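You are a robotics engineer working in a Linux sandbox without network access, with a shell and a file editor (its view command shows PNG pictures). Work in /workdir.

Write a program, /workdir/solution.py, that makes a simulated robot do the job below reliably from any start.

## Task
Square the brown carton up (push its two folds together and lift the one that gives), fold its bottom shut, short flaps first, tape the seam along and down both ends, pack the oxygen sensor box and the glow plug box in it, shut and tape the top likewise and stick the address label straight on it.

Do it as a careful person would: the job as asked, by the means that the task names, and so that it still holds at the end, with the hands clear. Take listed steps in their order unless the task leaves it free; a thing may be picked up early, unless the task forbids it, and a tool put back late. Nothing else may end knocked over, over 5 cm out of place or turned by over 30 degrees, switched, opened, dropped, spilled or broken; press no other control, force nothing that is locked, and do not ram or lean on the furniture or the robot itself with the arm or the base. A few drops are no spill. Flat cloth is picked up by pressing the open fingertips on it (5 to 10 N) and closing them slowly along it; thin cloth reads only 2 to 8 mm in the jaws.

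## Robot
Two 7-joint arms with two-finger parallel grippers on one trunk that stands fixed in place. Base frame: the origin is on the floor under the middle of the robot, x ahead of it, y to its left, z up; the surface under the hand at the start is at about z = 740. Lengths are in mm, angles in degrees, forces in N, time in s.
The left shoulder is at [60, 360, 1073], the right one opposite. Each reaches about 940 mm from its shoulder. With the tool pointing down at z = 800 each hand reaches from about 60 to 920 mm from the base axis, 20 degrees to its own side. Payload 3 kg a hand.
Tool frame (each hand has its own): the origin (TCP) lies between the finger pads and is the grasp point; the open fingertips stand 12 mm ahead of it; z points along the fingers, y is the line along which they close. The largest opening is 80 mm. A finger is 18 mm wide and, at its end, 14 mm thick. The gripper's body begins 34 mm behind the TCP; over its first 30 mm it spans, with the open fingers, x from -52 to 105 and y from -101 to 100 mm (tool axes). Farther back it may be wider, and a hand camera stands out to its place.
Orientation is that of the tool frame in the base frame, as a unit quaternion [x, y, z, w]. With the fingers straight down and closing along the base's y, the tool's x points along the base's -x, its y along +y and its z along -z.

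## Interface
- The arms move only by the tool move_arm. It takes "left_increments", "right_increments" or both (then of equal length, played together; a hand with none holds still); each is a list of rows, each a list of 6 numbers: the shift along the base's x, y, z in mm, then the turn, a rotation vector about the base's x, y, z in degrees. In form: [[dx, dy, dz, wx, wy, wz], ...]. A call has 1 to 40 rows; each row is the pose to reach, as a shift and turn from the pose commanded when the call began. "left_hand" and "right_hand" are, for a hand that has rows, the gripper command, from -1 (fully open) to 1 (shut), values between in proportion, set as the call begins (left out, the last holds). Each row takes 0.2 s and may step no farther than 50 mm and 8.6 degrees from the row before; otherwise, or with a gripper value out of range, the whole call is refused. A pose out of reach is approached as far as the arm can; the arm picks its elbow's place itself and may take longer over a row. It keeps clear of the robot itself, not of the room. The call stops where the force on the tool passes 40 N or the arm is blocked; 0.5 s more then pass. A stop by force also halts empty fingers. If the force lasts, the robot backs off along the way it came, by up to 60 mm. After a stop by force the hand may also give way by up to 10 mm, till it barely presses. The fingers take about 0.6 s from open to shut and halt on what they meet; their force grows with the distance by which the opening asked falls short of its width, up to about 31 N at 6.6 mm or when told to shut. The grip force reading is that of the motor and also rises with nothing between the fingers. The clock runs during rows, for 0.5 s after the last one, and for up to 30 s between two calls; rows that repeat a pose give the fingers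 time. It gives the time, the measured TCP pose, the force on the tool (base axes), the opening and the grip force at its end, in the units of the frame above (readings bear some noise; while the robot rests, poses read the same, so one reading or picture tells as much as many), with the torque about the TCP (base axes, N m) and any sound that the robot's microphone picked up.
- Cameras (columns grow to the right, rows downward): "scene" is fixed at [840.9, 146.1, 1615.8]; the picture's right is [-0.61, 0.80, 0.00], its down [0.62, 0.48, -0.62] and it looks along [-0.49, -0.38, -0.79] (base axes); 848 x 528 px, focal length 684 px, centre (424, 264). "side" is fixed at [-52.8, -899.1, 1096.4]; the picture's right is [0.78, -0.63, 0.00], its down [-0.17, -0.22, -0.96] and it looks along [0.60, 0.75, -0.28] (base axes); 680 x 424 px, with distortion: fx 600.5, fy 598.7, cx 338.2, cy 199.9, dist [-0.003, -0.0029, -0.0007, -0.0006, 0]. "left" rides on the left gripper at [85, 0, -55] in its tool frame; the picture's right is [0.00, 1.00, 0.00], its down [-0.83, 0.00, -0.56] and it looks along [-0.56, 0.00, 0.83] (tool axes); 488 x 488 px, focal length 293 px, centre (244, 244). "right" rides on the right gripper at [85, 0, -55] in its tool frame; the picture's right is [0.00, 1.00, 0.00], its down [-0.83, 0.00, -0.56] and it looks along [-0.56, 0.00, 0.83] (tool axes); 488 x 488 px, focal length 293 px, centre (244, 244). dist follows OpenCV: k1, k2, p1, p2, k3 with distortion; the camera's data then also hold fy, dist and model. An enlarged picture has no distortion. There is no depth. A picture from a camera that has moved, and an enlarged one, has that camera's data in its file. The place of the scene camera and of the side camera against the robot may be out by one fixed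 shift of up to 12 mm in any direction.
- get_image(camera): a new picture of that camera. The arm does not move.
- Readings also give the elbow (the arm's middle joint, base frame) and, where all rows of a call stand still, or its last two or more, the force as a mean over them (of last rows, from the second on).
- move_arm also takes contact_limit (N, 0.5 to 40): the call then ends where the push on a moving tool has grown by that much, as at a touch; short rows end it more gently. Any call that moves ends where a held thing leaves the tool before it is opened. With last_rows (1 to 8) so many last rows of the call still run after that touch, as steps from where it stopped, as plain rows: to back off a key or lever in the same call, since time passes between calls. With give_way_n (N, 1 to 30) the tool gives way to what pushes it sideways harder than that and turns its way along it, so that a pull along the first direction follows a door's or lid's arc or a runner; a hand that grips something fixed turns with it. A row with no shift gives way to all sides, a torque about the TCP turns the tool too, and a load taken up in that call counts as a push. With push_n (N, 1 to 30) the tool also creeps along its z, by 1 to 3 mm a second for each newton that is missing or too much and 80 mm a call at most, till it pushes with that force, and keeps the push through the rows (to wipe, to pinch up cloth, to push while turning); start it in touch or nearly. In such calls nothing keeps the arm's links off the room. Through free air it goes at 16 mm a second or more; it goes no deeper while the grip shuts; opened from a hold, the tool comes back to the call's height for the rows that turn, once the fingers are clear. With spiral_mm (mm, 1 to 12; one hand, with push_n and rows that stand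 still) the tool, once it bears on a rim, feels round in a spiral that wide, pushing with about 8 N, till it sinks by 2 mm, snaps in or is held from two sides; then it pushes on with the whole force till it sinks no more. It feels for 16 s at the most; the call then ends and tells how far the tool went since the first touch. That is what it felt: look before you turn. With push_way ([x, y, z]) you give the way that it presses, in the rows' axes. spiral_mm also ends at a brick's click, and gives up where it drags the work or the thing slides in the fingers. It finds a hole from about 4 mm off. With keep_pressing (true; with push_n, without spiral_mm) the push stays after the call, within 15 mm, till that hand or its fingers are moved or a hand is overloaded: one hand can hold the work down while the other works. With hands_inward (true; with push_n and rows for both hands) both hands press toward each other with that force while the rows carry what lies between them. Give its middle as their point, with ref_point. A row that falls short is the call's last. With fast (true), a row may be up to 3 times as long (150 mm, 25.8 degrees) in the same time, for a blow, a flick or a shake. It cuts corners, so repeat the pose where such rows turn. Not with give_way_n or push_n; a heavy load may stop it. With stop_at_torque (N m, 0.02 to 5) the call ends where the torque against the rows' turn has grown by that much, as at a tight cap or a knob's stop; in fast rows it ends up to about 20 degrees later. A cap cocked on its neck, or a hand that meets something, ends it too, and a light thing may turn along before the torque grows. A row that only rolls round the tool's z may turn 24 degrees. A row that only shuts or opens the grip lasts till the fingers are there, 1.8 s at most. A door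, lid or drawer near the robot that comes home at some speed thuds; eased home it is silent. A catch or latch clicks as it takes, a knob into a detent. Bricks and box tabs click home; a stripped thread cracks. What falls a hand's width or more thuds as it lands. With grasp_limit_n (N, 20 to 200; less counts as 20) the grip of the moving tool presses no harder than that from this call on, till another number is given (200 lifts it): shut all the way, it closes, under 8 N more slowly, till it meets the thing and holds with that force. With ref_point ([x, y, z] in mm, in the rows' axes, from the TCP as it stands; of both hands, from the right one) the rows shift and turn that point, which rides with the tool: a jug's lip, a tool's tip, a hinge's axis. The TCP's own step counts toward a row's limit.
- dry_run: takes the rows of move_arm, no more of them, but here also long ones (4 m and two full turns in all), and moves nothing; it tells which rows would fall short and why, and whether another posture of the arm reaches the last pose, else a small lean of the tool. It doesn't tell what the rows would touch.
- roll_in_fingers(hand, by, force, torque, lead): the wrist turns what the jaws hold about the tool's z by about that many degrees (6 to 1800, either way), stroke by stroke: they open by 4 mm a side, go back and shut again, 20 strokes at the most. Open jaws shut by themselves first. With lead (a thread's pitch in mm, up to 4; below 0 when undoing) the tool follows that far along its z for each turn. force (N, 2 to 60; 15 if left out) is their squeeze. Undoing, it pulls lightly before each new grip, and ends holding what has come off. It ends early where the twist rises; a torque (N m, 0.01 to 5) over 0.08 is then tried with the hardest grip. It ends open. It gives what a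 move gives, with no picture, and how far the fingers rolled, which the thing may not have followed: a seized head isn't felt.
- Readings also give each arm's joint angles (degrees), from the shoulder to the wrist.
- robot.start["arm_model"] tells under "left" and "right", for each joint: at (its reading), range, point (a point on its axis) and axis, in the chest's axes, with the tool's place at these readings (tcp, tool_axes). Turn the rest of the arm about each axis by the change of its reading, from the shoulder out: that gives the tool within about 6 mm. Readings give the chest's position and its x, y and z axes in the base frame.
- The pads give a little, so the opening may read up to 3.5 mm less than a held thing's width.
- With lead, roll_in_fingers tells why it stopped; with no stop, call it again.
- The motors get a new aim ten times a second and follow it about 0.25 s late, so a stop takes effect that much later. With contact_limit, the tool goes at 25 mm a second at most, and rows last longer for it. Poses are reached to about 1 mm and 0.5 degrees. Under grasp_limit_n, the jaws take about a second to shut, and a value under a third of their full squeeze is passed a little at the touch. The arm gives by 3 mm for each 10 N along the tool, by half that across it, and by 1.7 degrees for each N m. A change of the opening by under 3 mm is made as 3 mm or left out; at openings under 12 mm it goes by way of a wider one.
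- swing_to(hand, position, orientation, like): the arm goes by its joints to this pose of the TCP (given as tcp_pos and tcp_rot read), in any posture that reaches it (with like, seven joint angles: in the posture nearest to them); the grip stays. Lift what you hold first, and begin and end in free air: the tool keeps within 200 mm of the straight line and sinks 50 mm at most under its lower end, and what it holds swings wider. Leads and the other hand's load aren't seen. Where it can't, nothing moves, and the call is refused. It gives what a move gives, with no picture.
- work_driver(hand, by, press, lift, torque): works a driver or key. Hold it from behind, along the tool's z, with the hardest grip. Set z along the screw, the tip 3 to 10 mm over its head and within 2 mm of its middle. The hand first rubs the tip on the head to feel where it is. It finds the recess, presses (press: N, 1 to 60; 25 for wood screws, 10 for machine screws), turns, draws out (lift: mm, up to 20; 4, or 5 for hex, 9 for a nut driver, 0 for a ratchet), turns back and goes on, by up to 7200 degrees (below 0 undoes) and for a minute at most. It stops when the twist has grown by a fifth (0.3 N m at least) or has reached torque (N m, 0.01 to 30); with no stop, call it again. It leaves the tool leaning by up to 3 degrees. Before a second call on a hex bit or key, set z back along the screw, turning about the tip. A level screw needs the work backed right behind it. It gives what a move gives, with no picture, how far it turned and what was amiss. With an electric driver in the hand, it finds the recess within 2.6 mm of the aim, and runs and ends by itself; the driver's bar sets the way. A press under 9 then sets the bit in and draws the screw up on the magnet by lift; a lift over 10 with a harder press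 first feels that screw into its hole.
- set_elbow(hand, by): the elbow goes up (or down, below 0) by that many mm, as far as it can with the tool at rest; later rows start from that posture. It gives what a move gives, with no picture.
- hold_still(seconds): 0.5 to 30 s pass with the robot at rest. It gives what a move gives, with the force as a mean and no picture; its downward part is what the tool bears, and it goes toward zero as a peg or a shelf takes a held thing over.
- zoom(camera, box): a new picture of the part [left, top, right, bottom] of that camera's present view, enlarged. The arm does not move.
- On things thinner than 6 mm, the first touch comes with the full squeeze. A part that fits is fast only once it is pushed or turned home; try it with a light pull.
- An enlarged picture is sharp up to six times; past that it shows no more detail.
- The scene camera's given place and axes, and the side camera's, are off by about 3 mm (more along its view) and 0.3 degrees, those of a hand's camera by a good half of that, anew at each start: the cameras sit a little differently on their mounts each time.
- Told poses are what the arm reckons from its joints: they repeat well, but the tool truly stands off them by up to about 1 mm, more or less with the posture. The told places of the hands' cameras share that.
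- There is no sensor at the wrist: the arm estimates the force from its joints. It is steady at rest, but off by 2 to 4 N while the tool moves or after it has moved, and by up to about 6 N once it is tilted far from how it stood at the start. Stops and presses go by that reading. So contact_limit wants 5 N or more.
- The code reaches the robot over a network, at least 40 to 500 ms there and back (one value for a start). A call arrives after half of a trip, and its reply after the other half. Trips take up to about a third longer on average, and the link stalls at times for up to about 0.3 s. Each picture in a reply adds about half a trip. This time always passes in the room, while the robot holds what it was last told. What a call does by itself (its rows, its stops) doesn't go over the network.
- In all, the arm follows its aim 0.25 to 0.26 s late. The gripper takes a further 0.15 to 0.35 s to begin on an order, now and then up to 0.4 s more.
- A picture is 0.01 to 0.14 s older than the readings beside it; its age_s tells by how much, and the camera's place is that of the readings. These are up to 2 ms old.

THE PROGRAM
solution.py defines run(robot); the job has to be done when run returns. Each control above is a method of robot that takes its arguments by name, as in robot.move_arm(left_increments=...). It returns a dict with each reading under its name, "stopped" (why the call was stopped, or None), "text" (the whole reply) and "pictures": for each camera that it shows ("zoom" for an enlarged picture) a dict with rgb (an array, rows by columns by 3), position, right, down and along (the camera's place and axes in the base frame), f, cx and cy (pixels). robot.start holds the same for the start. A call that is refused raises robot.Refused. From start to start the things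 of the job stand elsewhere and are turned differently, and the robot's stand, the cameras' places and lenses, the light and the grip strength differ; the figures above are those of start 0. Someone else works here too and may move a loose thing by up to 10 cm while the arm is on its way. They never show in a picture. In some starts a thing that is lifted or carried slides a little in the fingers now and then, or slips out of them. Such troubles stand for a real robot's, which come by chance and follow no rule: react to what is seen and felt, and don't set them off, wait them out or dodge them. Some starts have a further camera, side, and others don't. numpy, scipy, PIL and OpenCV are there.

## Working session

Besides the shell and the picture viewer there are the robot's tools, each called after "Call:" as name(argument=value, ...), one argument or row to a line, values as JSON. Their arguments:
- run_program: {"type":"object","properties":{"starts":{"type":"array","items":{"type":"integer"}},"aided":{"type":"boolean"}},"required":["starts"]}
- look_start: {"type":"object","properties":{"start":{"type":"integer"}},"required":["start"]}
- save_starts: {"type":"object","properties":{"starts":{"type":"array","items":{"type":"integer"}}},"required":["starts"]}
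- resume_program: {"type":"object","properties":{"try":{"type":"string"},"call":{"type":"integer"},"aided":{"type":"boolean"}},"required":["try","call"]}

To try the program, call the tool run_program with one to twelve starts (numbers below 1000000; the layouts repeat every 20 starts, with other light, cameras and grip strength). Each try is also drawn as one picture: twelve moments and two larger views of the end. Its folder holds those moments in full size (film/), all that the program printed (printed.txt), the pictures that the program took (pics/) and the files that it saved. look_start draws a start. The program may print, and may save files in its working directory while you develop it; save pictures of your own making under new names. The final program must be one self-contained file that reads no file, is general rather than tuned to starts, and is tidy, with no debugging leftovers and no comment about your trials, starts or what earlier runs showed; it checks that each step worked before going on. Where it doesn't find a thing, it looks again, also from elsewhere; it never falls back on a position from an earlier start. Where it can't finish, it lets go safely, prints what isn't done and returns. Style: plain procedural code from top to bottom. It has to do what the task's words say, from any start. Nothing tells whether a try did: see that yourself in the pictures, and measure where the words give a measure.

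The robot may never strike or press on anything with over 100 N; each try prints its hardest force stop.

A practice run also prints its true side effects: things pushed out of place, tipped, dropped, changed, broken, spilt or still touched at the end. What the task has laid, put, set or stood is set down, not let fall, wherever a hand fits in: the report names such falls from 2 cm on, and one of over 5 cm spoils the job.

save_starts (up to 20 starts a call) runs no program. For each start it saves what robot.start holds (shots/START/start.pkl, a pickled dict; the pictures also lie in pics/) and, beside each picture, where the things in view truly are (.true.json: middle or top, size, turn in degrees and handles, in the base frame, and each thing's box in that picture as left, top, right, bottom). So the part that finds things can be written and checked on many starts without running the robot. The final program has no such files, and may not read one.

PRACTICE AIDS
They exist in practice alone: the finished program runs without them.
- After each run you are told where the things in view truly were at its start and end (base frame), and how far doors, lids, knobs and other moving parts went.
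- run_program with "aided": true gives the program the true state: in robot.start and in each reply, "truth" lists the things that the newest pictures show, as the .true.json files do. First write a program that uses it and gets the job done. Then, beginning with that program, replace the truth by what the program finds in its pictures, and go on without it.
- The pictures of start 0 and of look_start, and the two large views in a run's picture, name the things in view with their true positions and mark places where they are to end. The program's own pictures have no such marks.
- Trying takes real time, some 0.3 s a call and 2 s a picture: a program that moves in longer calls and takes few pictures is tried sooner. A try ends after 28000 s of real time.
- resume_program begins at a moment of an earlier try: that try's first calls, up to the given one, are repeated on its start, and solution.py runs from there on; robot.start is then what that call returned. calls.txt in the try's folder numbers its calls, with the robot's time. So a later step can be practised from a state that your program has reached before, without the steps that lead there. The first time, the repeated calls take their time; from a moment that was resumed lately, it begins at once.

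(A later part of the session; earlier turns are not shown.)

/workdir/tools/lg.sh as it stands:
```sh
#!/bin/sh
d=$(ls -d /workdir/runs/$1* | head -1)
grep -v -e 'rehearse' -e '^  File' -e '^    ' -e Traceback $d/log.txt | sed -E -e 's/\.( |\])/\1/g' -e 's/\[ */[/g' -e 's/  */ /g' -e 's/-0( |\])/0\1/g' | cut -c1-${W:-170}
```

```bash
cd /workdir; c(){ W=400 tools/lg.sh 106_start$1 | sed -n "/^ #$2 /,/^ #$3 /p" | sed -E 's/ R\[.*o80[.0-9]*//; s/\| .*//' | cut -c1-${4:-130}; }; echo 30; c 30 313 324; echo 32; c 32 343 366; echo 36; c 36 352 368
```

```text
30
 #313 move_ L[577 177 1001] F[2 0 -1] o80 
 #314 move_ L[576 177 1001] F[3 1 0] o80 
 #315 move_ L[576 177 1001] F[3 1 0] o80 
 fit [555.2 183.9 -22.4] q0.99 0.1s
 #317 move_ L[576 175 841] F[0 -1 1] o80 
note MOVED #318 glow plug box [558.0, 182.0, 757.0] -22.0 -> [606.0, 157.0, 757.0] -22.0 0
 fit [605.7 157.2 -22.9] q0.98 0.1s
note MOVED #319 glow plug box [606.0, 157.0, 757.0] -22.0 -> [627.0, 146.0, 757.0] -23.0 0
 #319 move_ L[576 176 1000] F[1 -1 -1] o80 
 #320 swing L[626 149 1001] F[1 1 0] o80 
 #321 move_ L[626 149 1002] F[1 1 -1] o80 
 #322 move_ L[626 149 1001] F[1 1 -1] o80 
 #323 move_ L[626 149 1001] F[1 1 -1] o80 
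 fit [627.4 146.4 156.9] q0.99 0.1s
 #325 move_ L[626 149 1001] F[1 1 -1] o80 
 #326 swing L[648 138 1001] F[1 1 -1] o80 
 #327 move_ L[647 138 1001] F[1 2 1] o80 
 #328 move_ L[647 138 1001] F[1 1 0] o80 
 #329 move_ L[647 138 1001] F[1 1 0] o80 
 fit [627.3 146.5 157.2] q0.99 0.1s
 #331 move_ L[647 138 841] F[-1 1 0] o80 
 fit [627.6 146.2 157.3] q0.99 0.1s
 #333 move_ L[647 138 771] F[1 1 2] o57 
 #334 move_ L[647 138 771] F[1 0 2] o44 
 #335 move_ L[647 138 771] F[1 0 3] o44 
 #336 move_ L[647 138 1001] F[1 -1 -3] o44 
 #337 swing L[543 -247 1045] F[0 0 -3] o44 
 #338 move_ L[542 -246 1046] F[1 1 -2] o44 
 #339 move_ L[542 -246 826] F[0 0 0] o44 
 #340 move_ L[542 -247 815] F[2 1 -2] o44 ["stopped in row 6 (left hand): the force on the tool changed by as much as was asked; t
 #341 move_ L[542 -247 815] F[2 2 -1] o56 
 #342 move_ L[543 -246 885] F[2 1 -2] o56 
 #343 move_ L[542 -246 1046] F[1 1 0] o80 
share orange 0.08
STEP 12 fold the short top flaps call 344 t 845.9
 #345 swing L[659 14 1239] F[1 -2 1] o80 
 #346 move_ L[660 13 1240] F[1 1 -1] o80 
 fit [521 -229 53 0 -2.2 -11.6 -10.4 -0.8] q0.93 1.1s
 carton upright [521 -229 53] [0 -2.2 -11.6 -10.4 -0.8] true front [451.0, -177.0, 792.0] yaw 53.0 tilt 90 mid [520.5 -229 792 ] b
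 #349 swing L[663 -95 1050] F[0 1 2] o80 
 #350 swing L[663 -95 1050] F[-1 1 0] o80 
 #351 move_ L[663 -95 1050] F[-1 0 -1] o80 
hover left upright 186 1
hover right upright 184 1
 #354 move_ L[664 -94 956] F[0 -1 0] o80 
 #355 move_ L[617 -158 854] F[5 2 4] o80 R[479 -340 853] F[-1 0 3] o79.7 gap25 
 #356 move_ L[640 -125 812] F[-1 -4 -1] o80 
 #358 move_ L[621 -151 891] F[2 1 0] o80 
 #359 move_ L[621 -151 1052] F[0 1 -1] o80 gap40 
 #360 swing L[659 12 1237] F[2 -1 -3] o80 
 #361 swing L[659 12 1237] F[0 2 -2] o80 
 #362 move_ L[659 12 1237] F[3 1 -2] o80 
 fit [520.1 -229.5 52.7 105.5 101.1 -11.4 -10.6 -1 ] q0.96 1.6s
 carton upright [520.1 -229.5 52.7] [105.5 101.1 -11.4 -10.6 -1 ] true front [451.0, -177.0, 792.0] yaw 53.0 tilt 90 mid [520.5 -2
STEP 13 fold the long top flaps call 364 t 887.9
 place [520 -230 32] 26s
 #365 swing L[500 -88 1034] F[1 0 0] o80 
 #366 swing L[501 -88 1034] F[0 1 0] o80 
 #367 move_ L[500 -88 1033] F[-2 1 -1] o80 
hover left upright 180 0
hover right upright 182 3
 #370 move_ L[500 -88 958] F[2 0 -1] o80 
 #371 move_ L[500 -89 913] F[1 1 0] o80 
 #372 move_ L[500 -89 913] F[1 1 0] o3 R[539 -370 913] F[0 0 -1] o3.2 
 #373 move_ L[500 -89 913] F[1 0 0] o3 R[539 -370 913] F[0 0 -1] o3.2 
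 #374 move_ L[559 -103 924] F[2 0 -3] o3 R[482 -358 924] F[1 0 -2] o3.2 
 #375 move_ L[559 -103 915] F[0 0 0] o3 R[481 -358 915] F[1 -1 -1] o3.2 
 #376 move_ L[559 -103 915] F[0 -2 0] o80 
 #377 move_ L[559 -104 1035] F[3 0 -1] o80 
 #378 swing L[658 12 1235] F[2 1 0] o80 
 #379 swing L[658 11 1235] F[2 0 -1] o80 
 #380 move_ L[658 11 1235] F[1 0 -1] o80 
 fit [520.9 -229.3 32.1 58.1 46.4 -6 -6.3 1.1] q0.96 1.3s
 carton upright [520.9 -229.3 32.1] [58.1 46.4 -6 -6.3 1.1] true front [475.0, -157.0, 792.0] yaw 32.0 tilt 90 mid [521.5 -230.5 7
 #383 swing L[474 -107 1040] F[1 -2 -1] o80 
 #384 swing L[474 -107 1040] F[2 1 0] o80 
 #385 move_ L[474 -108 1039] F[0 -1 0] o80 
hover left upright 177 0
hover right upright 176 0
 #388 move_ L[474 -108 954] F[1 -1 -2] o80 
 #389 move_ L[515 -171 881] F[-5 6 2] o80 
 #390 move_ L[519 -180 859] F[-3 6 8] o80 
 #392 move_ L[504 -156 901] F[1 0 -3] o80 
 #393 move_ L[495 -140 1037] F[1 1 -2] o80 
STEP 14 tape the top call 393 t 978.1
 #394 swing L[478 11 1184] F[0 -1 -2] o80 
 #395 swing L[478 11 1183] F[2 1 -1] o80 
 #396 move_ L[478 11 1182] F[1 1 0] o80 
 fit [521.3 -229.7 31.9 96.3 99.4 53.7 54.3 0.6] q0.96 1.5s
 carton upright [521.3 -229.7 31.9] [96.3 99.4 53.7 54.3 0.6] true front [475.0, -157.0, 792.0] yaw 32.0 tilt 90 mid [521 -230.5 7
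 #399 swing L[478 11 1182] F[0 1 0] o80 
 #400 move_ L[478 11 1182] F[0 0 0] o80 
 #401 move_ L[478 11 1182] F[0 0 0] o80 
 #402 move_ L[478 11 1182] F[0 0 0] o80 
 fit [533.9 -637.7 26.5] q0.61 0.3s
 fit [518.8 -693.5 243.9] q0.40 0.3s
 fit [518.4 -650.6 46.2] q0.50 0.3s
 fit [521.8 -648.1 46.6] q0.51 0.3s
 gun plate down [533.9 -637.7 26.5] [532.0, -640.0, 769.0] 25.0
 #404 move_ L[478 11 1182] F[1 3 -2] o80 
 fit [531.6 -638.7 26.1] q0.69 0.3s
 fit [390.5 -706.8 205.3] q0.98 0.3s
 fit [506.2 -657.4 39.6] q0.38 0.3s
 fit [518.3 -655.7 34.4] q0.43 0.3s
 gun plate down [531.6 -638.7 26.1] [532.0, -640.0, 769.0] 25.0
 #406 move_ L[479 11 1182] F[0 1 0] o80 
 #407 move_ L[478 11 1182] F[0 1 0] o80 R[506 -670 771] F[1 -1 1] o22.0 
 #408 move_ L[479 11 1182] F[0 1 0] o80 R[506 -670 771] F[0 0 1] o22.0 
 #409 move_ L[479 11 1182] F[1 1 0] o80 R[506 -670 1001] F[0 0 -4] o22.0 ([-17, 1, -21, 130, 22, 43, -80], 305, 44) 
note model [[-7, 42, 17, 63, 55, 108, 69], [-8, 40, 14, 82, 53, 101, 54], [-15, 21, 12, 110, 51, 101, 40], [-35, 5, -5, 152, 34, 1
 #410 swing L[479 11 1182] F[0 -1 -1] o80 R[692 -126 1155] F[-1 -4 -8] o22.0 ([-7, 42, 16, 62, 56, 108, 69], 456, 44) 
 #411 swing L[445 -277 941] F[3 0 0] o80 R[691 -126 1155] F[0 -4 -8] o22.0 ([-7, 42, 16, 63, 56, 108, 69], 456, 44) gap29 
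 #412 move_ L[445 -277 942] F[2 2 0] o80 R[691 -127 1155] F[-1 -4 -8] o22.0 ([-7, 42, 16, 64, 56, 108, 69], 456, 44) gap32 
hover left upright 253 0
 #414 move_ L[445 -278 884] F[3 0 5] o80 R[691 -127 1155] F[-1 -4 -7] o22.0 ([-7, 41, 16, 64, 56, 108, 69], 456, 44) 
 #415 move_ L[445 -278 856] F[-1 1 9] o13 R[691 -127 1155] F[-1 -4 -8] o22.0 ([-7, 41, 16, 64, 56, 108, 69], 456, 44) 
 #416 move_ L[445 -278 856] F[-1 1 9] o13 R[676 -135 979] F[1 -4 -8] o22.0 ([-6, 47, 14, 76, 52, 98, 53], 454, 44) 
 #417 move_ L[443 -279 856] F[-4 0 10] o14 R[650 -152 1042] F[0 -2 -8] o22.0 ['heard: rip, rip, rip'] ([-9, 37, 14, 84, 53, 101, 5
 #418 move_ L[443 -279 856] F[-4 0 10] o14 R[650 -152 1042] F[0 -3 -8] o22.0 ([-9, 37, 14, 84, 53, 101, 54], 427, 44) 
 #419 move_ L[443 -279 856] F[-4 0 10] o14 R[650 -152 1040] F[-1 -4 -7] o22.0 ([-9, 37, 14, 84, 53, 101, 54], 427, 44) 
 #420 move_ L[443 -279 856] F[-4 0 11] o14 R[651 -152 1037] F[-1 -4 -8] o22.0 ([-9, 38, 14, 84, 53, 101, 54], 427, 44) 
 #421 move_ L[443 -279 856] F[-3 0 10] o14 R[650 -152 1035] F[-2 -4 -7] o22.0 ([-9, 38, 14, 84, 53, 101, 53], 427, 44) 
 #422 move_ L[444 -279 856] F[-3 0 10] o14 R[650 -151 1034] F[-2 -3 -6] o22.0 ([-9, 38, 14, 84, 53, 100, 53], 428, 44) 
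 #423 move_ L[444 -279 856] F[-3 0 10] o14 R[650 -151 1034] F[0 -2 0] o22.0 ([-9, 38, 14, 84, 52, 100, 53], 428, 44) 
 #424 move_ L[444 -279 856] F[-3 -1 9] o14 R[624 -169 1032] F[-1 -2 0] o22.0 ['heard: rip'] ([-10, 34, 13, 91, 52, 101, 53], 406, 
 #425 move_ L[444 -279 856] F[-3 0 10] o14 R[597 -186 1029] F[0 -3 2] o22.0 ['heard: rip'] ([-11, 30, 12, 98, 51, 102, 53], 385, 4
 #426 move_ L[328 -90 947] F[2 1 0] o14 R[596 -186 1029] F[-1 -3 1] o22.0 ([-11, 29, 12, 98, 51, 102, 53], 384, 44) 
 #427 move_ L[329 -91 947] F[1 2 -1] o14 R[551 -214 1035] F[0 -4 4] o22.0 ['heard: rip'] ([-14, 20, 12, 110, 52, 101, 40], 343, 44
 #428 move_ L[328 -91 947] F[1 1 -2] o14 R[496 -248 1037] F[0 -2 4] o22.0 ['heard: rip'] ([-18, 11, 10, 123, 52, 101, 24], 287, 44
 #429 move_ L[329 -91 947] F[1 0 -2] o14 R[439 -284 1031] F[-1 -2 2] o22.0 ['heard: rip, rip'] ([-22, 4, 7, 134, 50, 102, 6], 219,
 #430 move_ L[554 -151 877] F[0 2 -1] o14 R[439 -284 1031] F[0 -2 2] o22.0 ([-22, 4, 7, 134, 50, 102, 7], 220, 44) gap19 
 #431 move_ L[554 -150 856] F[-1 6 10] o14 R[439 -284 1031] F[0 -3 1] o22.0 ([-22, 4, 7, 134, 50, 102, 7], 220, 44) gap23 
 #432 move_ L[554 -150 856] F[0 6 10] o14 R[405 -305 1030] F[0 -2 0] o22.0 ['heard: rip'] ([-24, 0, 5, 139, 47, 104, 2], 184, 44) 
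 #433 move_ L[554 -150 856] F[-1 6 10] o14 R[371 -326 1026] F[0 -3 0] o21.8 ['heard: rip'] ([-26, -4, 2, 143, 44, 105, -4], 149, 4
 #434 move_ L[558 -149 856] F[4 4 8] o13 R[276 -386 925] F[-8 -9 -5] o22.0 ['heard: rip'] ([-34, 11, -7, 151, 34, 101, -61], 61, 4
 #435 move_ L[558 -149 856] F[5 5 9] o13 R[276 -386 889] F[-10 -11 -5] o22.1 ['heard: rip'] ([-34, 18, -6, 149, 35, 97, -68], 54, 
 #436 move_ L[558 -149 856] F[5 4 9] o13 R[340 -344 965] F[-4 -6 -8] o22.2 ['heard: snap'] ([-25, 3, -2, 148, 41, 100, -21], 121, 
 #437 move_ L[544 -133 967] F[2 0 -2] o14 R[332 -350 1085] F[0 -4 -8] o22.2 ([-26, -14, -3, 145, 40, 114, 0], 140, 44) 
note direct room -12
 #438 swing L[544 -133 966] F[1 0 1] o14 R[482 -514 1206] F[-1 0 -5] o22.0 ([-20, -20, 0, 120, 0, 80, -20], 302, 44) 
 #439 swing L[544 -133 966] F[2 -1 0] o14 R[504 -671 1001] F[-1 -1 -3] o22.0 ([-21, 1, -17, 131, 23, 43, -80], 308, 44) 
 #440 move_ L[544 -133 966] F[2 -1 0] o14 R[504 -672 1001] F[0 -1 -4] o22.0 ([-21, 1, -17, 130, 23, 43, -80], 308, 44) 
 #441 move_ L[544 -133 966] F[1 1 0] o14 R[504 -672 791] F[1 0 -4] o22.0 ([-24, 28, -11, 128, 55, 24, -108], 317, 44) 
 #442 move_ L[544 -133 966] F[1 1 1] o14 R[505 -672 771] F[0 1 0] o22.0 ["stopped in row 10 (right hand): the force on the tool ch
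 #443 move_ L[544 -133 966] F[0 1 1] o14 R[504 -672 771] F[1 0 0] o56.0 ([-25, 31, -9, 127, 57, 23, -111], 321, 0) 
 #444 move_ L[544 -133 966] F[0 1 1] o14 R[503 -672 841] F[0 0 0] o56.0 
 #445 move_ L[544 -133 966] F[1 0 0] o14 
 fit [531.8 -638.6 26.1] q0.61 0.3s
 fit [514.5 -695.5 242.8] q0.39 0.3s
 fit [515.4 -651.1 45.1] q0.51 0.3s
 fit [520 -648.9 44.9] q0.52 0.3s
 gun plate down [531.8 -638.6 26.1] [530.0, -641.0, 769.0] 25.0
 #447 swing L[479 10 1180] F[1 -1 -1] o14 
 #448 swing L[479 10 1180] F[1 1 -1] o14 
 #449 move_ L[480 9 1180] F[0 0 -1] o14 
 #450 move_ L[479 10 1180] F[0 0 -1] o80 
 fit [531 -230 34.5 89.1 85.5 82.8 84.9 -0.1] q0.96 1.4s
 carton upright [531 -230 34.5] [89.1 85.5 82.8 84.9 -0.1] true front [481.0, -159.0, 792.0] yaw 35.0 tilt 90 mid [530.5 -230 792 
 #453 swing L[566 -44 1085] F[2 0 -1] o80 
 #454 swing L[566 -43 1085] F[0 2 -1] o80 
 #455 move_ L[566 -43 1085] F[0 0 -2] o80 
 tape left 76 73 73 71 72 71 70 70 68 67 67 66 64 65 64 62 62 62 60 60 59 59 58
 tape right 10 17 24 31 36 41 45 48 51 53 55 57 59 59 62 64 65 65 66 68 68 67 70
 tape left 7 7 7 7 7 8
 tape right 15 14 15 16 15 15
note taped True
STEP 15 turn the carton for the label call 457 t 1121.4
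 #458 swing L[492 -7 1141] F[-1 1 -2] o80 
 #459 swing L[492 -8 1141] F[1 2 -2] o80 
 #460 move_ L[492 -8 1140] F[1 2 -1] o80 
 fit [529.7 -230.4 34.7] q0.97 0.4s
 carton shut [529.7 -230.4 34.7] [] true front [481.0, -159.0, 792.0] yaw 35.0 tilt 90 mid [530.5 -230 792 ] lbf=93 ltf=98 rbf=94 
 place [529.7 -230.4 34.7] 13s
STEP 16 take the label call 462 t 1127.8
 #463 swing L[482 515 1206] F[0 1 0] o80 
 #464 swing L[483 515 1206] F[-1 1 0] o80 
 #465 move_ L[483 514 1206] F[-1 1 0] o80 
 #466 move_ L[483 514 1206] F[-1 1 0] o80 
 #467 move_ L[483 514 1206] F[-1 1 0] o80 
 fit [721.3 -31.2 -22 ] q0.76 0.3s
 feeder [721.3 -31.2 -22 ] [722.0, -32.0, 777.0] -112.0
 #469 move_ L[482 514 1206] F[1 -1 -1] o80 
 fit [722.2 -32.1 -21.9] q0.72 0.4s
 feeder [722.2 -32.1 -21.9] [722.0, -32.0, 777.0] -112.0
 #471 move_ L[483 514 1206] F[0 -1 0] o80 R[617 10 815] F[1 2 -1] o36.4 
 #472 move_ L[483 514 1206] F[1 1 0] o80 R[652 -4 827] F[0 2 0] o36.4 
 #473 move_ L[483 514 1206] F[-1 2 1] o80 R[656 -5 842] F[8 0 9] o0.3 
 #474 move_ L[483 514 1206] F[-1 2 1] o80 R[656 -5 842] F[7 0 9] o0.3 
 #475 move_ L[483 514 1206] F[2 1 0] o80 R[598 18 995] F[1 2 1] o0.3 
STEP 17 stick the label on call 476 t 1168.0
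 #477 swing L[482 514 1205] F[2 1 -1] o80 R[547 -268 1053] F[1 0 1] o0.3 ([2, -17, 12, 149, 72, 18, 5], 224, 42) 
 #478 swing L[572 -125 1006] F[1 1 0] o80 R[548 -268 1053] F[2 -1 -1] o0.3 ([2, -17, 12, 149, 72, 18, 5], 224, 41) gap30 
 #479 move_ L[573 -126 1007] F[0 0 2] o80 R[548 -268 1052] F[1 -1 0] o0.3 ([2, -17, 12, 149, 73, 18, 4], 224, 41) gap29 
hover left shut 184 0
 #481 move_ L[573 -126 1007] F[0 0 2] o20 R[548 -268 1052] F[1 -1 0] o0.3 ([2, -17, 12, 149, 73, 18, 4], 224, 42) gap29 
 #482 move_ L[573 -126 877] F[0 0 1] o20 R[547 -268 958] F[0 0 1] o0.3 ([4, -3, 10, 145, 106, 14, -31], 242, 41) gap36 
 #483 move_ L[572 -126 857] F[0 3 5] o20 R[547 -268 947] F[0 0 0] o0.3 ([4, -1, 10, 145, 109, 15, -34], 241, 42) gap30 
 #484 move_ L[572 -126 857] F[1 2 5] o20 R[525 -283 879] F[-2 2 14] o0.3 gap35 
 #485 move_ L[572 -127 857] F[0 0 4] o20 R[525 -283 880] F[0 1 2] o24.2 gap35 
 #486 move_ L[572 -127 857] F[0 0 4] o20 R[483 -312 868] F[-1 0 1] o24.2 
 #487 move_ L[573 -126 1006] F[1 1 -2] o20 R[476 -318 1004] F[0 0 1] o24.2 
STEP 18 smooth the label call 487 t 1200.7
 #488 swing L[482 514 1206] F[1 -1 0] o20 R[476 -318 1004] F[-1 0 1] o24.2 
 #489 swing L[483 514 1206] F[1 0 1] o20 R[589 -239 946] F[0 0 -1] o24.2 
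 #490 move_ L[483 514 1206] F[1 0 1] o20 R[589 -239 946] F[0 0 -1] o24.2 
 #491 move_ L[482 514 1206] F[2 1 -1] o20 R[589 -239 865] F[0 0 0] o27.2 
 #492 move_ L[483 514 1206] F[2 2 0] o20 R[541 -273 865] F[0 0 -1] o27.2 
 #493 move_ L[483 514 1206] F[0 1 -1] o20 R[517 -290 865] F[0 0 -2] o27.2 
 #494 move_ L[483 514 1206] F[0 0 -2] o20 R[516 -289 987] F[0 1 -1] o27.2 
 #495 swing L[483 514 1206] F[3 1 -2] o20 R[540 -335 1092] F[-1 0 0] o27.2 
 #496 swing L[541 -195 1092] F[2 0 0] o20 R[541 -334 1092] F[1 0 1] o27.2 
 #497 move_ L[541 -194 1092] F[2 0 -2] o20 R[541 -334 1092] F[1 0 0] o27.2 
 #498 move_ L[540 -193 1093] F[2 3 0] o80 
 fit [556.6 -262.3 33.6] q0.98 0.1s
note label [4 -41.5 -1.2] [557.0, -262.0, 845.0] -56.0 true front [480.0, -159.0, 792.0] yaw 34.0 tilt 90 mid [529 -230.5 792 ]
note the label lies 1 degrees off straight
 #502 move_ L[540 -193 1093] F[2 3 0] o80 
 #503 move_ L[540 -193 1093] F[2 3 0] o80 
 #504 swing L[484 514 1206] F[2 1 1] o80 
 #505 swing L[484 513 1206] F[0 1 1] o80 
DONE to 18 call 505 MB 379 cpu 204
32
 #343 move_ L[330 -23 1001] F[1 0 -1] o80 R[645 -340 1264] F[-1 -1 0] o79.9 
 #344 move_ L[330 -23 1001] F[1 0 -1] o80 R[645 -340 1264] F[-1 -2 0] o79.9 
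 #345 move_ L[330 -23 1001] F[1 0 -1] o80 R[645 -340 1264] F[-1 -1 0] o79.9 
 fit [312.1 -8 139.6] q0.99 0.1s
 #347 move_ L[329 -23 841] F[0 1 -1] o80 R[645 -340 1264] F[-2 -1 0] o79.9 
 fit [311.9 -7.8 139.6] q0.97 0.1s
note MOVED #349 oxygen sensor box [313.0, -9.0, 760.0] -40.0 -> [269.0, 74.0, 760.0] -40.0 0
 #349 move_ L[329 -23 770] F[1 0 -1] o62 R[645 -340 1264] F[-1 -1 -1] o79.9 
 #350 move_ L[329 -23 771] F[1 0 -1] o0 R[645 -340 1264] F[-1 -1 -1] o79.9 
 #351 move_ L[329 -23 771] F[1 0 -1] o0 R[645 -340 1264] F[-1 -1 -1] o79.9 
note trouble: the oxygen sensor box is not between the fingers
 #353 move_ L[329 -23 771] F[1 0 -1] o80 R[645 -340 1264] F[-1 -1 -1] o79.9 
 #354 move_ L[329 -23 771] F[1 0 -1] o80 R[645 -340 1264] F[-1 -1 -1] o79.9 
 #355 move_ L[329 -23 1001] F[0 3 -2] o80 R[645 -340 1264] F[-1 -1 0] o79.9 
 #356 swing L[431 -10 1232] F[0 0 -1] o80 R[645 -340 1264] F[-1 -2 0] o79.9 
 #357 swing L[431 -10 1232] F[0 1 -1] o80 R[655 -345 1281] F[0 0 -1] o79.9 
 #358 move_ L[431 -10 1232] F[0 1 -1] o80 R[654 -345 1281] F[0 0 -1] o79.9 
 fit [478.9 -282.6 57.1 -0.8 2.1 -10.4 -9.7 0.3] q0.94 1.3s
 carton upright [478.9 -282.6 57.1] [-0.8 2.1 -10.4 -9.7 0.3] true front [407.0, -234.0, 792.0] yaw 57.0 tilt 90 mid [480 -281 792
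 #361 swing L[503 -299 1004] F[0 1 -1] o80 R[654 -344 1281] F[0 0 -1] o79.9 
 #362 move_ L[503 -298 1005] F[0 1 -2] o80 R[654 -344 1281] F[0 0 -1] o79.9 
share blue 0.00
 #364 swing L[400 20 1220] F[-1 2 -1] o80 R[654 -344 1281] F[0 -1 -1] o79.9 
 #365 swing L[400 20 1220] F[-1 3 0] o80 R[400 -461 1220] F[0 -1 0] o79.9 
 #366 move_ L[400 20 1220] F[-2 4 1] o80 R[400 -459 1220] F[0 -1 1] o79.9 
36
 #352 move_ L[289 219 1004] F[0 -1 -1] o80 
 #353 move_ L[289 219 1004] F[0 -2 0] o80 
 #354 move_ L[289 219 1004] F[0 -2 0] o80 
 fit [297.1 241.3 76.8] q1.00 0.1s
 #356 move_ L[292 220 844] F[1 -1 1] o80 
 fit [297 240.9 76.8] q1.00 0.1s
note MOVED #358 glow plug box [296.0, 239.0, 757.0] 77.0 -> [263.0, 295.0, 757.0] 78.0 0
 #358 move_ L[292 219 773] F[0 -1 0] o57 
 #359 move_ L[292 219 774] F[0 -1 0] o0 
 #360 move_ L[292 219 774] F[0 -1 0] o0 
note trouble: the glow plug box is not between the fingers
 #362 move_ L[292 219 774] F[0 -1 0] o80 
 #363 move_ L[292 219 774] F[0 -1 0] o80 
 #364 move_ L[302 217 1002] F[0 -1 -1] o80 
 #365 swing L[453 119 1235] F[0 0 -1] o80 
 #366 swing L[452 119 1235] F[0 0 -1] o80 
 #367 move_ L[452 119 1234] F[0 0 -1] o80 
 fit [499.6 -153.6 52.7 1 -0.4 -10.8 -12.9 0.1] q0.95 1.1s
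 carton upright [499.6 -153.6 52.7] [1 -0.4 -10.8 -12.9 0.1] true front [430.0, -103.0, 792.0] yaw 52.0 tilt 90 mid [499.5 -154.5 
 #370 swing L[523 -171 1045] F[-1 0 0] o80 
 #371 move_ L[523 -171 1045] F[0 -1 0] o80 
share orange 0.00
 #373 swing L[401 20 1219] F[2 -1 0] o80 
 #374 swing L[400 20 1220] F[0 -2 0] o80 
 #375 move_ L[400 20 1221] F[0 0 -1] o80 
 #378 swing L[540 20 1220] F[-1 -1 0] o80 
 #379 swing L[540 20 1220] F[0 0 0] o80 
 #380 move_ L[540 20 1220] F[0 -1 0] o80 
 fit [260.2 297.7 77.3] q0.88 0.4s
 edge (np.int64(180), np.float64(0.0))
 tape gun [387.8 -532.8 12.2] true [385.0, -534.0, 769.0] 11.0
 feeder [509.2 139.1 -0.4] true [511.0, 140.0, 777.0] -90.0
 leaflet [770.3 -226.3 -0.3] true [769.0, -200.0, 873.0] -90.0
 oxygen sensor box [355.1 128.5 3.4] true [512.0, -161.0, 764.0] 143.0
 glow plug box [260.2 297.7 77.3] true [263.0, 295.0, 757.0] 78.0
note trouble: the arms have no room for this
 #384 move_ L[540 20 1220] F[0 -1 0] o80 
 #385 move_ L[540 20 1220] F[0 -1 -1] o80 
 #386 swing L[452 119 1235] F[0 -1 1] o80 
 #387 swing L[453 119 1235] F[0 0 1] o80 
 #388 move_ L[453 118 1236] F[1 0 -1] o80 
 fit [499.9 -153.7 52.7 1.6 -0.6 -10.8 -12.5 0.1] q0.95 1.4s
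 carton upright [499.9 -153.7 52.7] [1.6 -0.6 -10.8 -12.5 0.1] true front [430.0, -103.0, 792.0] yaw 52.0 tilt 90 mid [499.5 -154.
 #391 swing L[476 -137 1045] F[-1 0 0] o80 
 #392 move_ L[477 -135 1046] F[0 0 2] o80 
share orange 0.00
 #394 swing L[400 20 1220] F[0 -1 0] o80 
 #395 swing L[400 20 1220] F[0 0 -1] o80 
 #396 move_ L[400 20 1221] F[0 -1 0] o80 
 #399 swing L[540 20 1219] F[-1 0 0] o80 
 #400 swing L[540 20 1220] F[0 -1 0] o80 
 #401 move_ L[540 20 1221] F[0 -2 0] o80 
 fit [260.4 298.2 77.4] q0.87 0.4s
 edge (np.int64(180), np.float64(0.0))
 tape gun [387.8 -532.8 12.2] true [385.0, -534.0, 769.0] 11.0
 feeder [509.2 139.1 -0.4] true [511.0, 140.0, 777.0] -90.0
 leaflet [770.3 -226.3 -0.3] true [769.0, -200.0, 873.0] -90.0
 oxygen sensor box [355.1 128.5 3.4] true [512.0, -161.0, 764.0] 143.0
 glow plug box [260.4 298.2 77.4] true [263.0, 295.0, 757.0] 78.0
note trouble: the arms have no room for this
 #405 move_ L[540 20 1221] F[0 -2 0] o80 
 #406 move_ L[540 20 1221] F[0 -2 0] o80 
 #407 swing L[639 86 1235] F[0 -1 0] o80 
 #408 swing L[639 86 1235] F[0 -1 0] o80 
 #409 move_ L[639 85 1235] F[0 0 0] o80 
 fit [501.1 -155.3 52.7 0.5 0.1 -12.1 -11.2 -0.1] q0.94 1.2s
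 carton upright [501.1 -155.3 52.7] [0.5 0.1 -12.1 -11.2 -0.1] true front [430.0, -103.0, 792.0] yaw 52.0 tilt 90 mid [499.5 -154.
 #412 swing L[478 -138 1045] F[0 -1 0] o80 
 #413 move_ L[478 -138 1046] F[0 0 -1] o80 
share orange 0.00
 #415 swing L[400 20 1220] F[0 -3 -1] o80 
 #416 swing L[400 20 1220] F[1 -1 0] o80 
 #417 move_ L[400 20 1220] F[1 -2 0] o80 
 #420 swing L[540 20 1220] F[0 -1 0] o80 
 #421 swing L[540 20 1220] F[0 -1 -1] o80 
 #422 move_ L[540 20 1220] F[-1 0 -1] o80 
 fit [260.5 297.4 77.1] q0.87 0.4s
 edge (np.int64(180), np.float64(0.0))
 tape gun [387.8 -532.8 12.2] true [385.0, -534.0, 769.0] 11.0
 feeder [509.2 139.1 -0.4] true [511.0, 140.0, 777.0] -90.0
 leaflet [770.3 -226.3 -0.3] true [769.0, -200.0, 873.0] -90.0
 oxygen sensor box [355.1 128.5 3.4] true [512.0, -161.0, 764.0] 143.0
 glow plug box [260.5 297.4 77.1] true [263.0, 295.0, 757.0] 78.0
note trouble: the arms have no room for this
 #426 move_ L[540 20 1220] F[0 -1 0] o80 
 #427 move_ L[540 20 1220] F[0 -1 0] o80 
 #428 swing L[639 85 1234] F[0 -1 1] o80 
 #429 swing L[639 85 1234] F[0 -1 -1] o80 
 #430 move_ L[640 85 1234] F[0 0 1] o80 
 fit [500.7 -154.6 52.7 1 -0.3 -11.5 -11.8 -0.1] q0.94 1.3s
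 carton upright [500.7 -154.6 52.7] [1 -0.3 -11.5 -11.8 -0.1] true front [430.0, -103.0, 792.0] yaw 52.0 tilt 90 mid [499.5 -154.5
 #433 swing L[477 -137 1045] F[0 0 2] o80 
 #434 move_ L[478 -137 1046] F[1 0 1] o80 
share orange 0.00
 #436 swing L[400 20 1220] F[1 -1 -1] o80 
 #437 swing L[400 20 1220] F[0 -2 -1] o80 
 #438 move_ L[400 20 1221] F[0 -2 0] o80 
 #441 swing L[541 20 1220] F[-1 0 -1] o80 
 #442 swing L[540 20 1220] F[0 0 -1] o80 
 #443 move_ L[539 20 1220] F[1 -2 0] o80 
 fit [260.6 298.1 77 ] q0.88 0.4s
 edge (np.int64(180), np.float64(0.0))
 tape gun [387.8 -532.8 12.2] true [385.0, -534.0, 769.0] 11.0
 feeder [509.2 139.1 -0.4] true [511.0, 140.0, 777.0] -90.0
 leaflet [770.3 -226.3 -0.3] true [769.0, -200.0, 873.0] -90.0
 oxygen sensor box [355.1 128.5 3.4] true [512.0, -161.0, 764.0] 143.0
 glow plug box [260.6 298.1 77 ] true [263.0, 295.0, 757.0] 78.0
note trouble: the arms have no room for this
 #447 move_ L[539 20 1220] F[1 -1 0] o80 
 #448 move_ L[539 20 1220] F[1 -1 0] o80 
 #449 swing L[640 85 1234] F[0 -1 -1] o80 
 #450 swing L[639 85 1234] F[0 0 1] o80 
 #451 move_ L[640 85 1234] F[-1 -1 0] o80 
 fit [500.7 -155.1 52.7 1.1 0.7 -11.7 -11.6 -0.2] q0.94 1.2s
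 carton upright [500.7 -155.1 52.7] [1.1 0.7 -11.7 -11.6 -0.2] true front [430.0, -103.0, 792.0] yaw 52.0 tilt 90 mid [499.5 -154.
 #454 swing L[478 -138 1046] F[1 0 1] o80 
 #455 move_ L[478 -138 1045] F[0 0 0] o80 
share orange 0.00
 #457 swing L[400 20 1220] F[1 -1 -2] o80 
 #458 swing L[400 20 1220] F[0 -2 0] o80 
 #459 move_ L[400 20 1220] F[1 -1 0] o80 
 #462 swing L[540 20 1221] F[-1 -1 0] o80 
 #463 swing L[540 20 1220] F[1 -2 0] o80 
 #464 move_ L[540 20 1219] F[0 -2 0] o80 
 fit [260.8 297.4 77.4] q0.87 0.4s
 edge (np.int64(180), np.float64(0.0))
 tape gun [387.8 -532.8 12.2] true [385.0, -534.0, 769.0] 11.0
 feeder [509.2 139.1 -0.4] true [511.0, 140.0, 777.0] -90.0
 leaflet [770.3 -226.3 -0.3] true [769.0, -200.0, 873.0] -90.0
 oxygen sensor box [355.1 128.5 3.4] true [512.0, -161.0, 764.0] 143.0
 glow plug box [260.8 297.4 77.4] true [263.0, 295.0, 757.0] 78.0
note trouble: the arms have no room for this
 #468 move_ L[540 20 1220] F[0 -2 0] o80 
 #469 move_ L[540 20 1220] F[0 -2 0] o80 
 #470 swing L[639 85 1234] F[0 -2 0] o80 
 #471 swing L[639 85 1234] F[1 0 0] o80 
 #472 move_ L[639 85 1234] F[1 0 0] o80 
 fit [500.7 -155.2 52.8 1.1 0.4 -11.6 -11.6 0 ] q0.94 1.1s
 carton upright [500.7 -155.2 52.8] [1.1 0.4 -11.6 -11.6 0 ] true front [430.0, -103.0, 792.0] yaw 52.0 tilt 90 mid [499.5 -154.5 
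 #475 swing L[524 -173 1045] F[2 0 1] o80 
 #476 move_ L[523 -172 1046] F[1 0 0] o80 
share orange 0.00
 #478 swing L[400 20 1220] F[1 -3 -1] o80 
 #479 swing L[400 20 1220] F[-1 -1 -1] o80 
 #480 move_ L[400 19 1220] F[-1 -1 0] o80 
 #483 swing L[540 20 1220] F[-2 0 0] o80 
 #484 swing L[540 20 1220] F[0 -1 0] o80 
 #485 move_ L[540 20 1220] F[0 -1 -1] o80 
 fit [260.3 297.5 77.3] q0.86 0.4s
 edge (np.int64(180), np.float64(0.0))
 tape gun [387.8 -532.8 12.2] true [385.0, -534.0, 769.0] 11.0
 feeder [509.2 139.1 -0.4] true [511.0, 140.0, 777.0] -90.0
 leaflet [770.3 -226.3 -0.3] true [769.0, -200.0, 873.0] -90.0
 oxygen sensor box [355.1 128.5 3.4] true [512.0, -161.0, 764.0] 143.0
 glow plug box [260.3 297.5 77.3] true [263.0, 295.0, 757.0] 78.0
note trouble: the arms have no room for this
FAILED 11 pack the glow plug box Trouble(Trouble('the arms have no room for this'))
<run_path>.Trouble: the arms have no room for this
```

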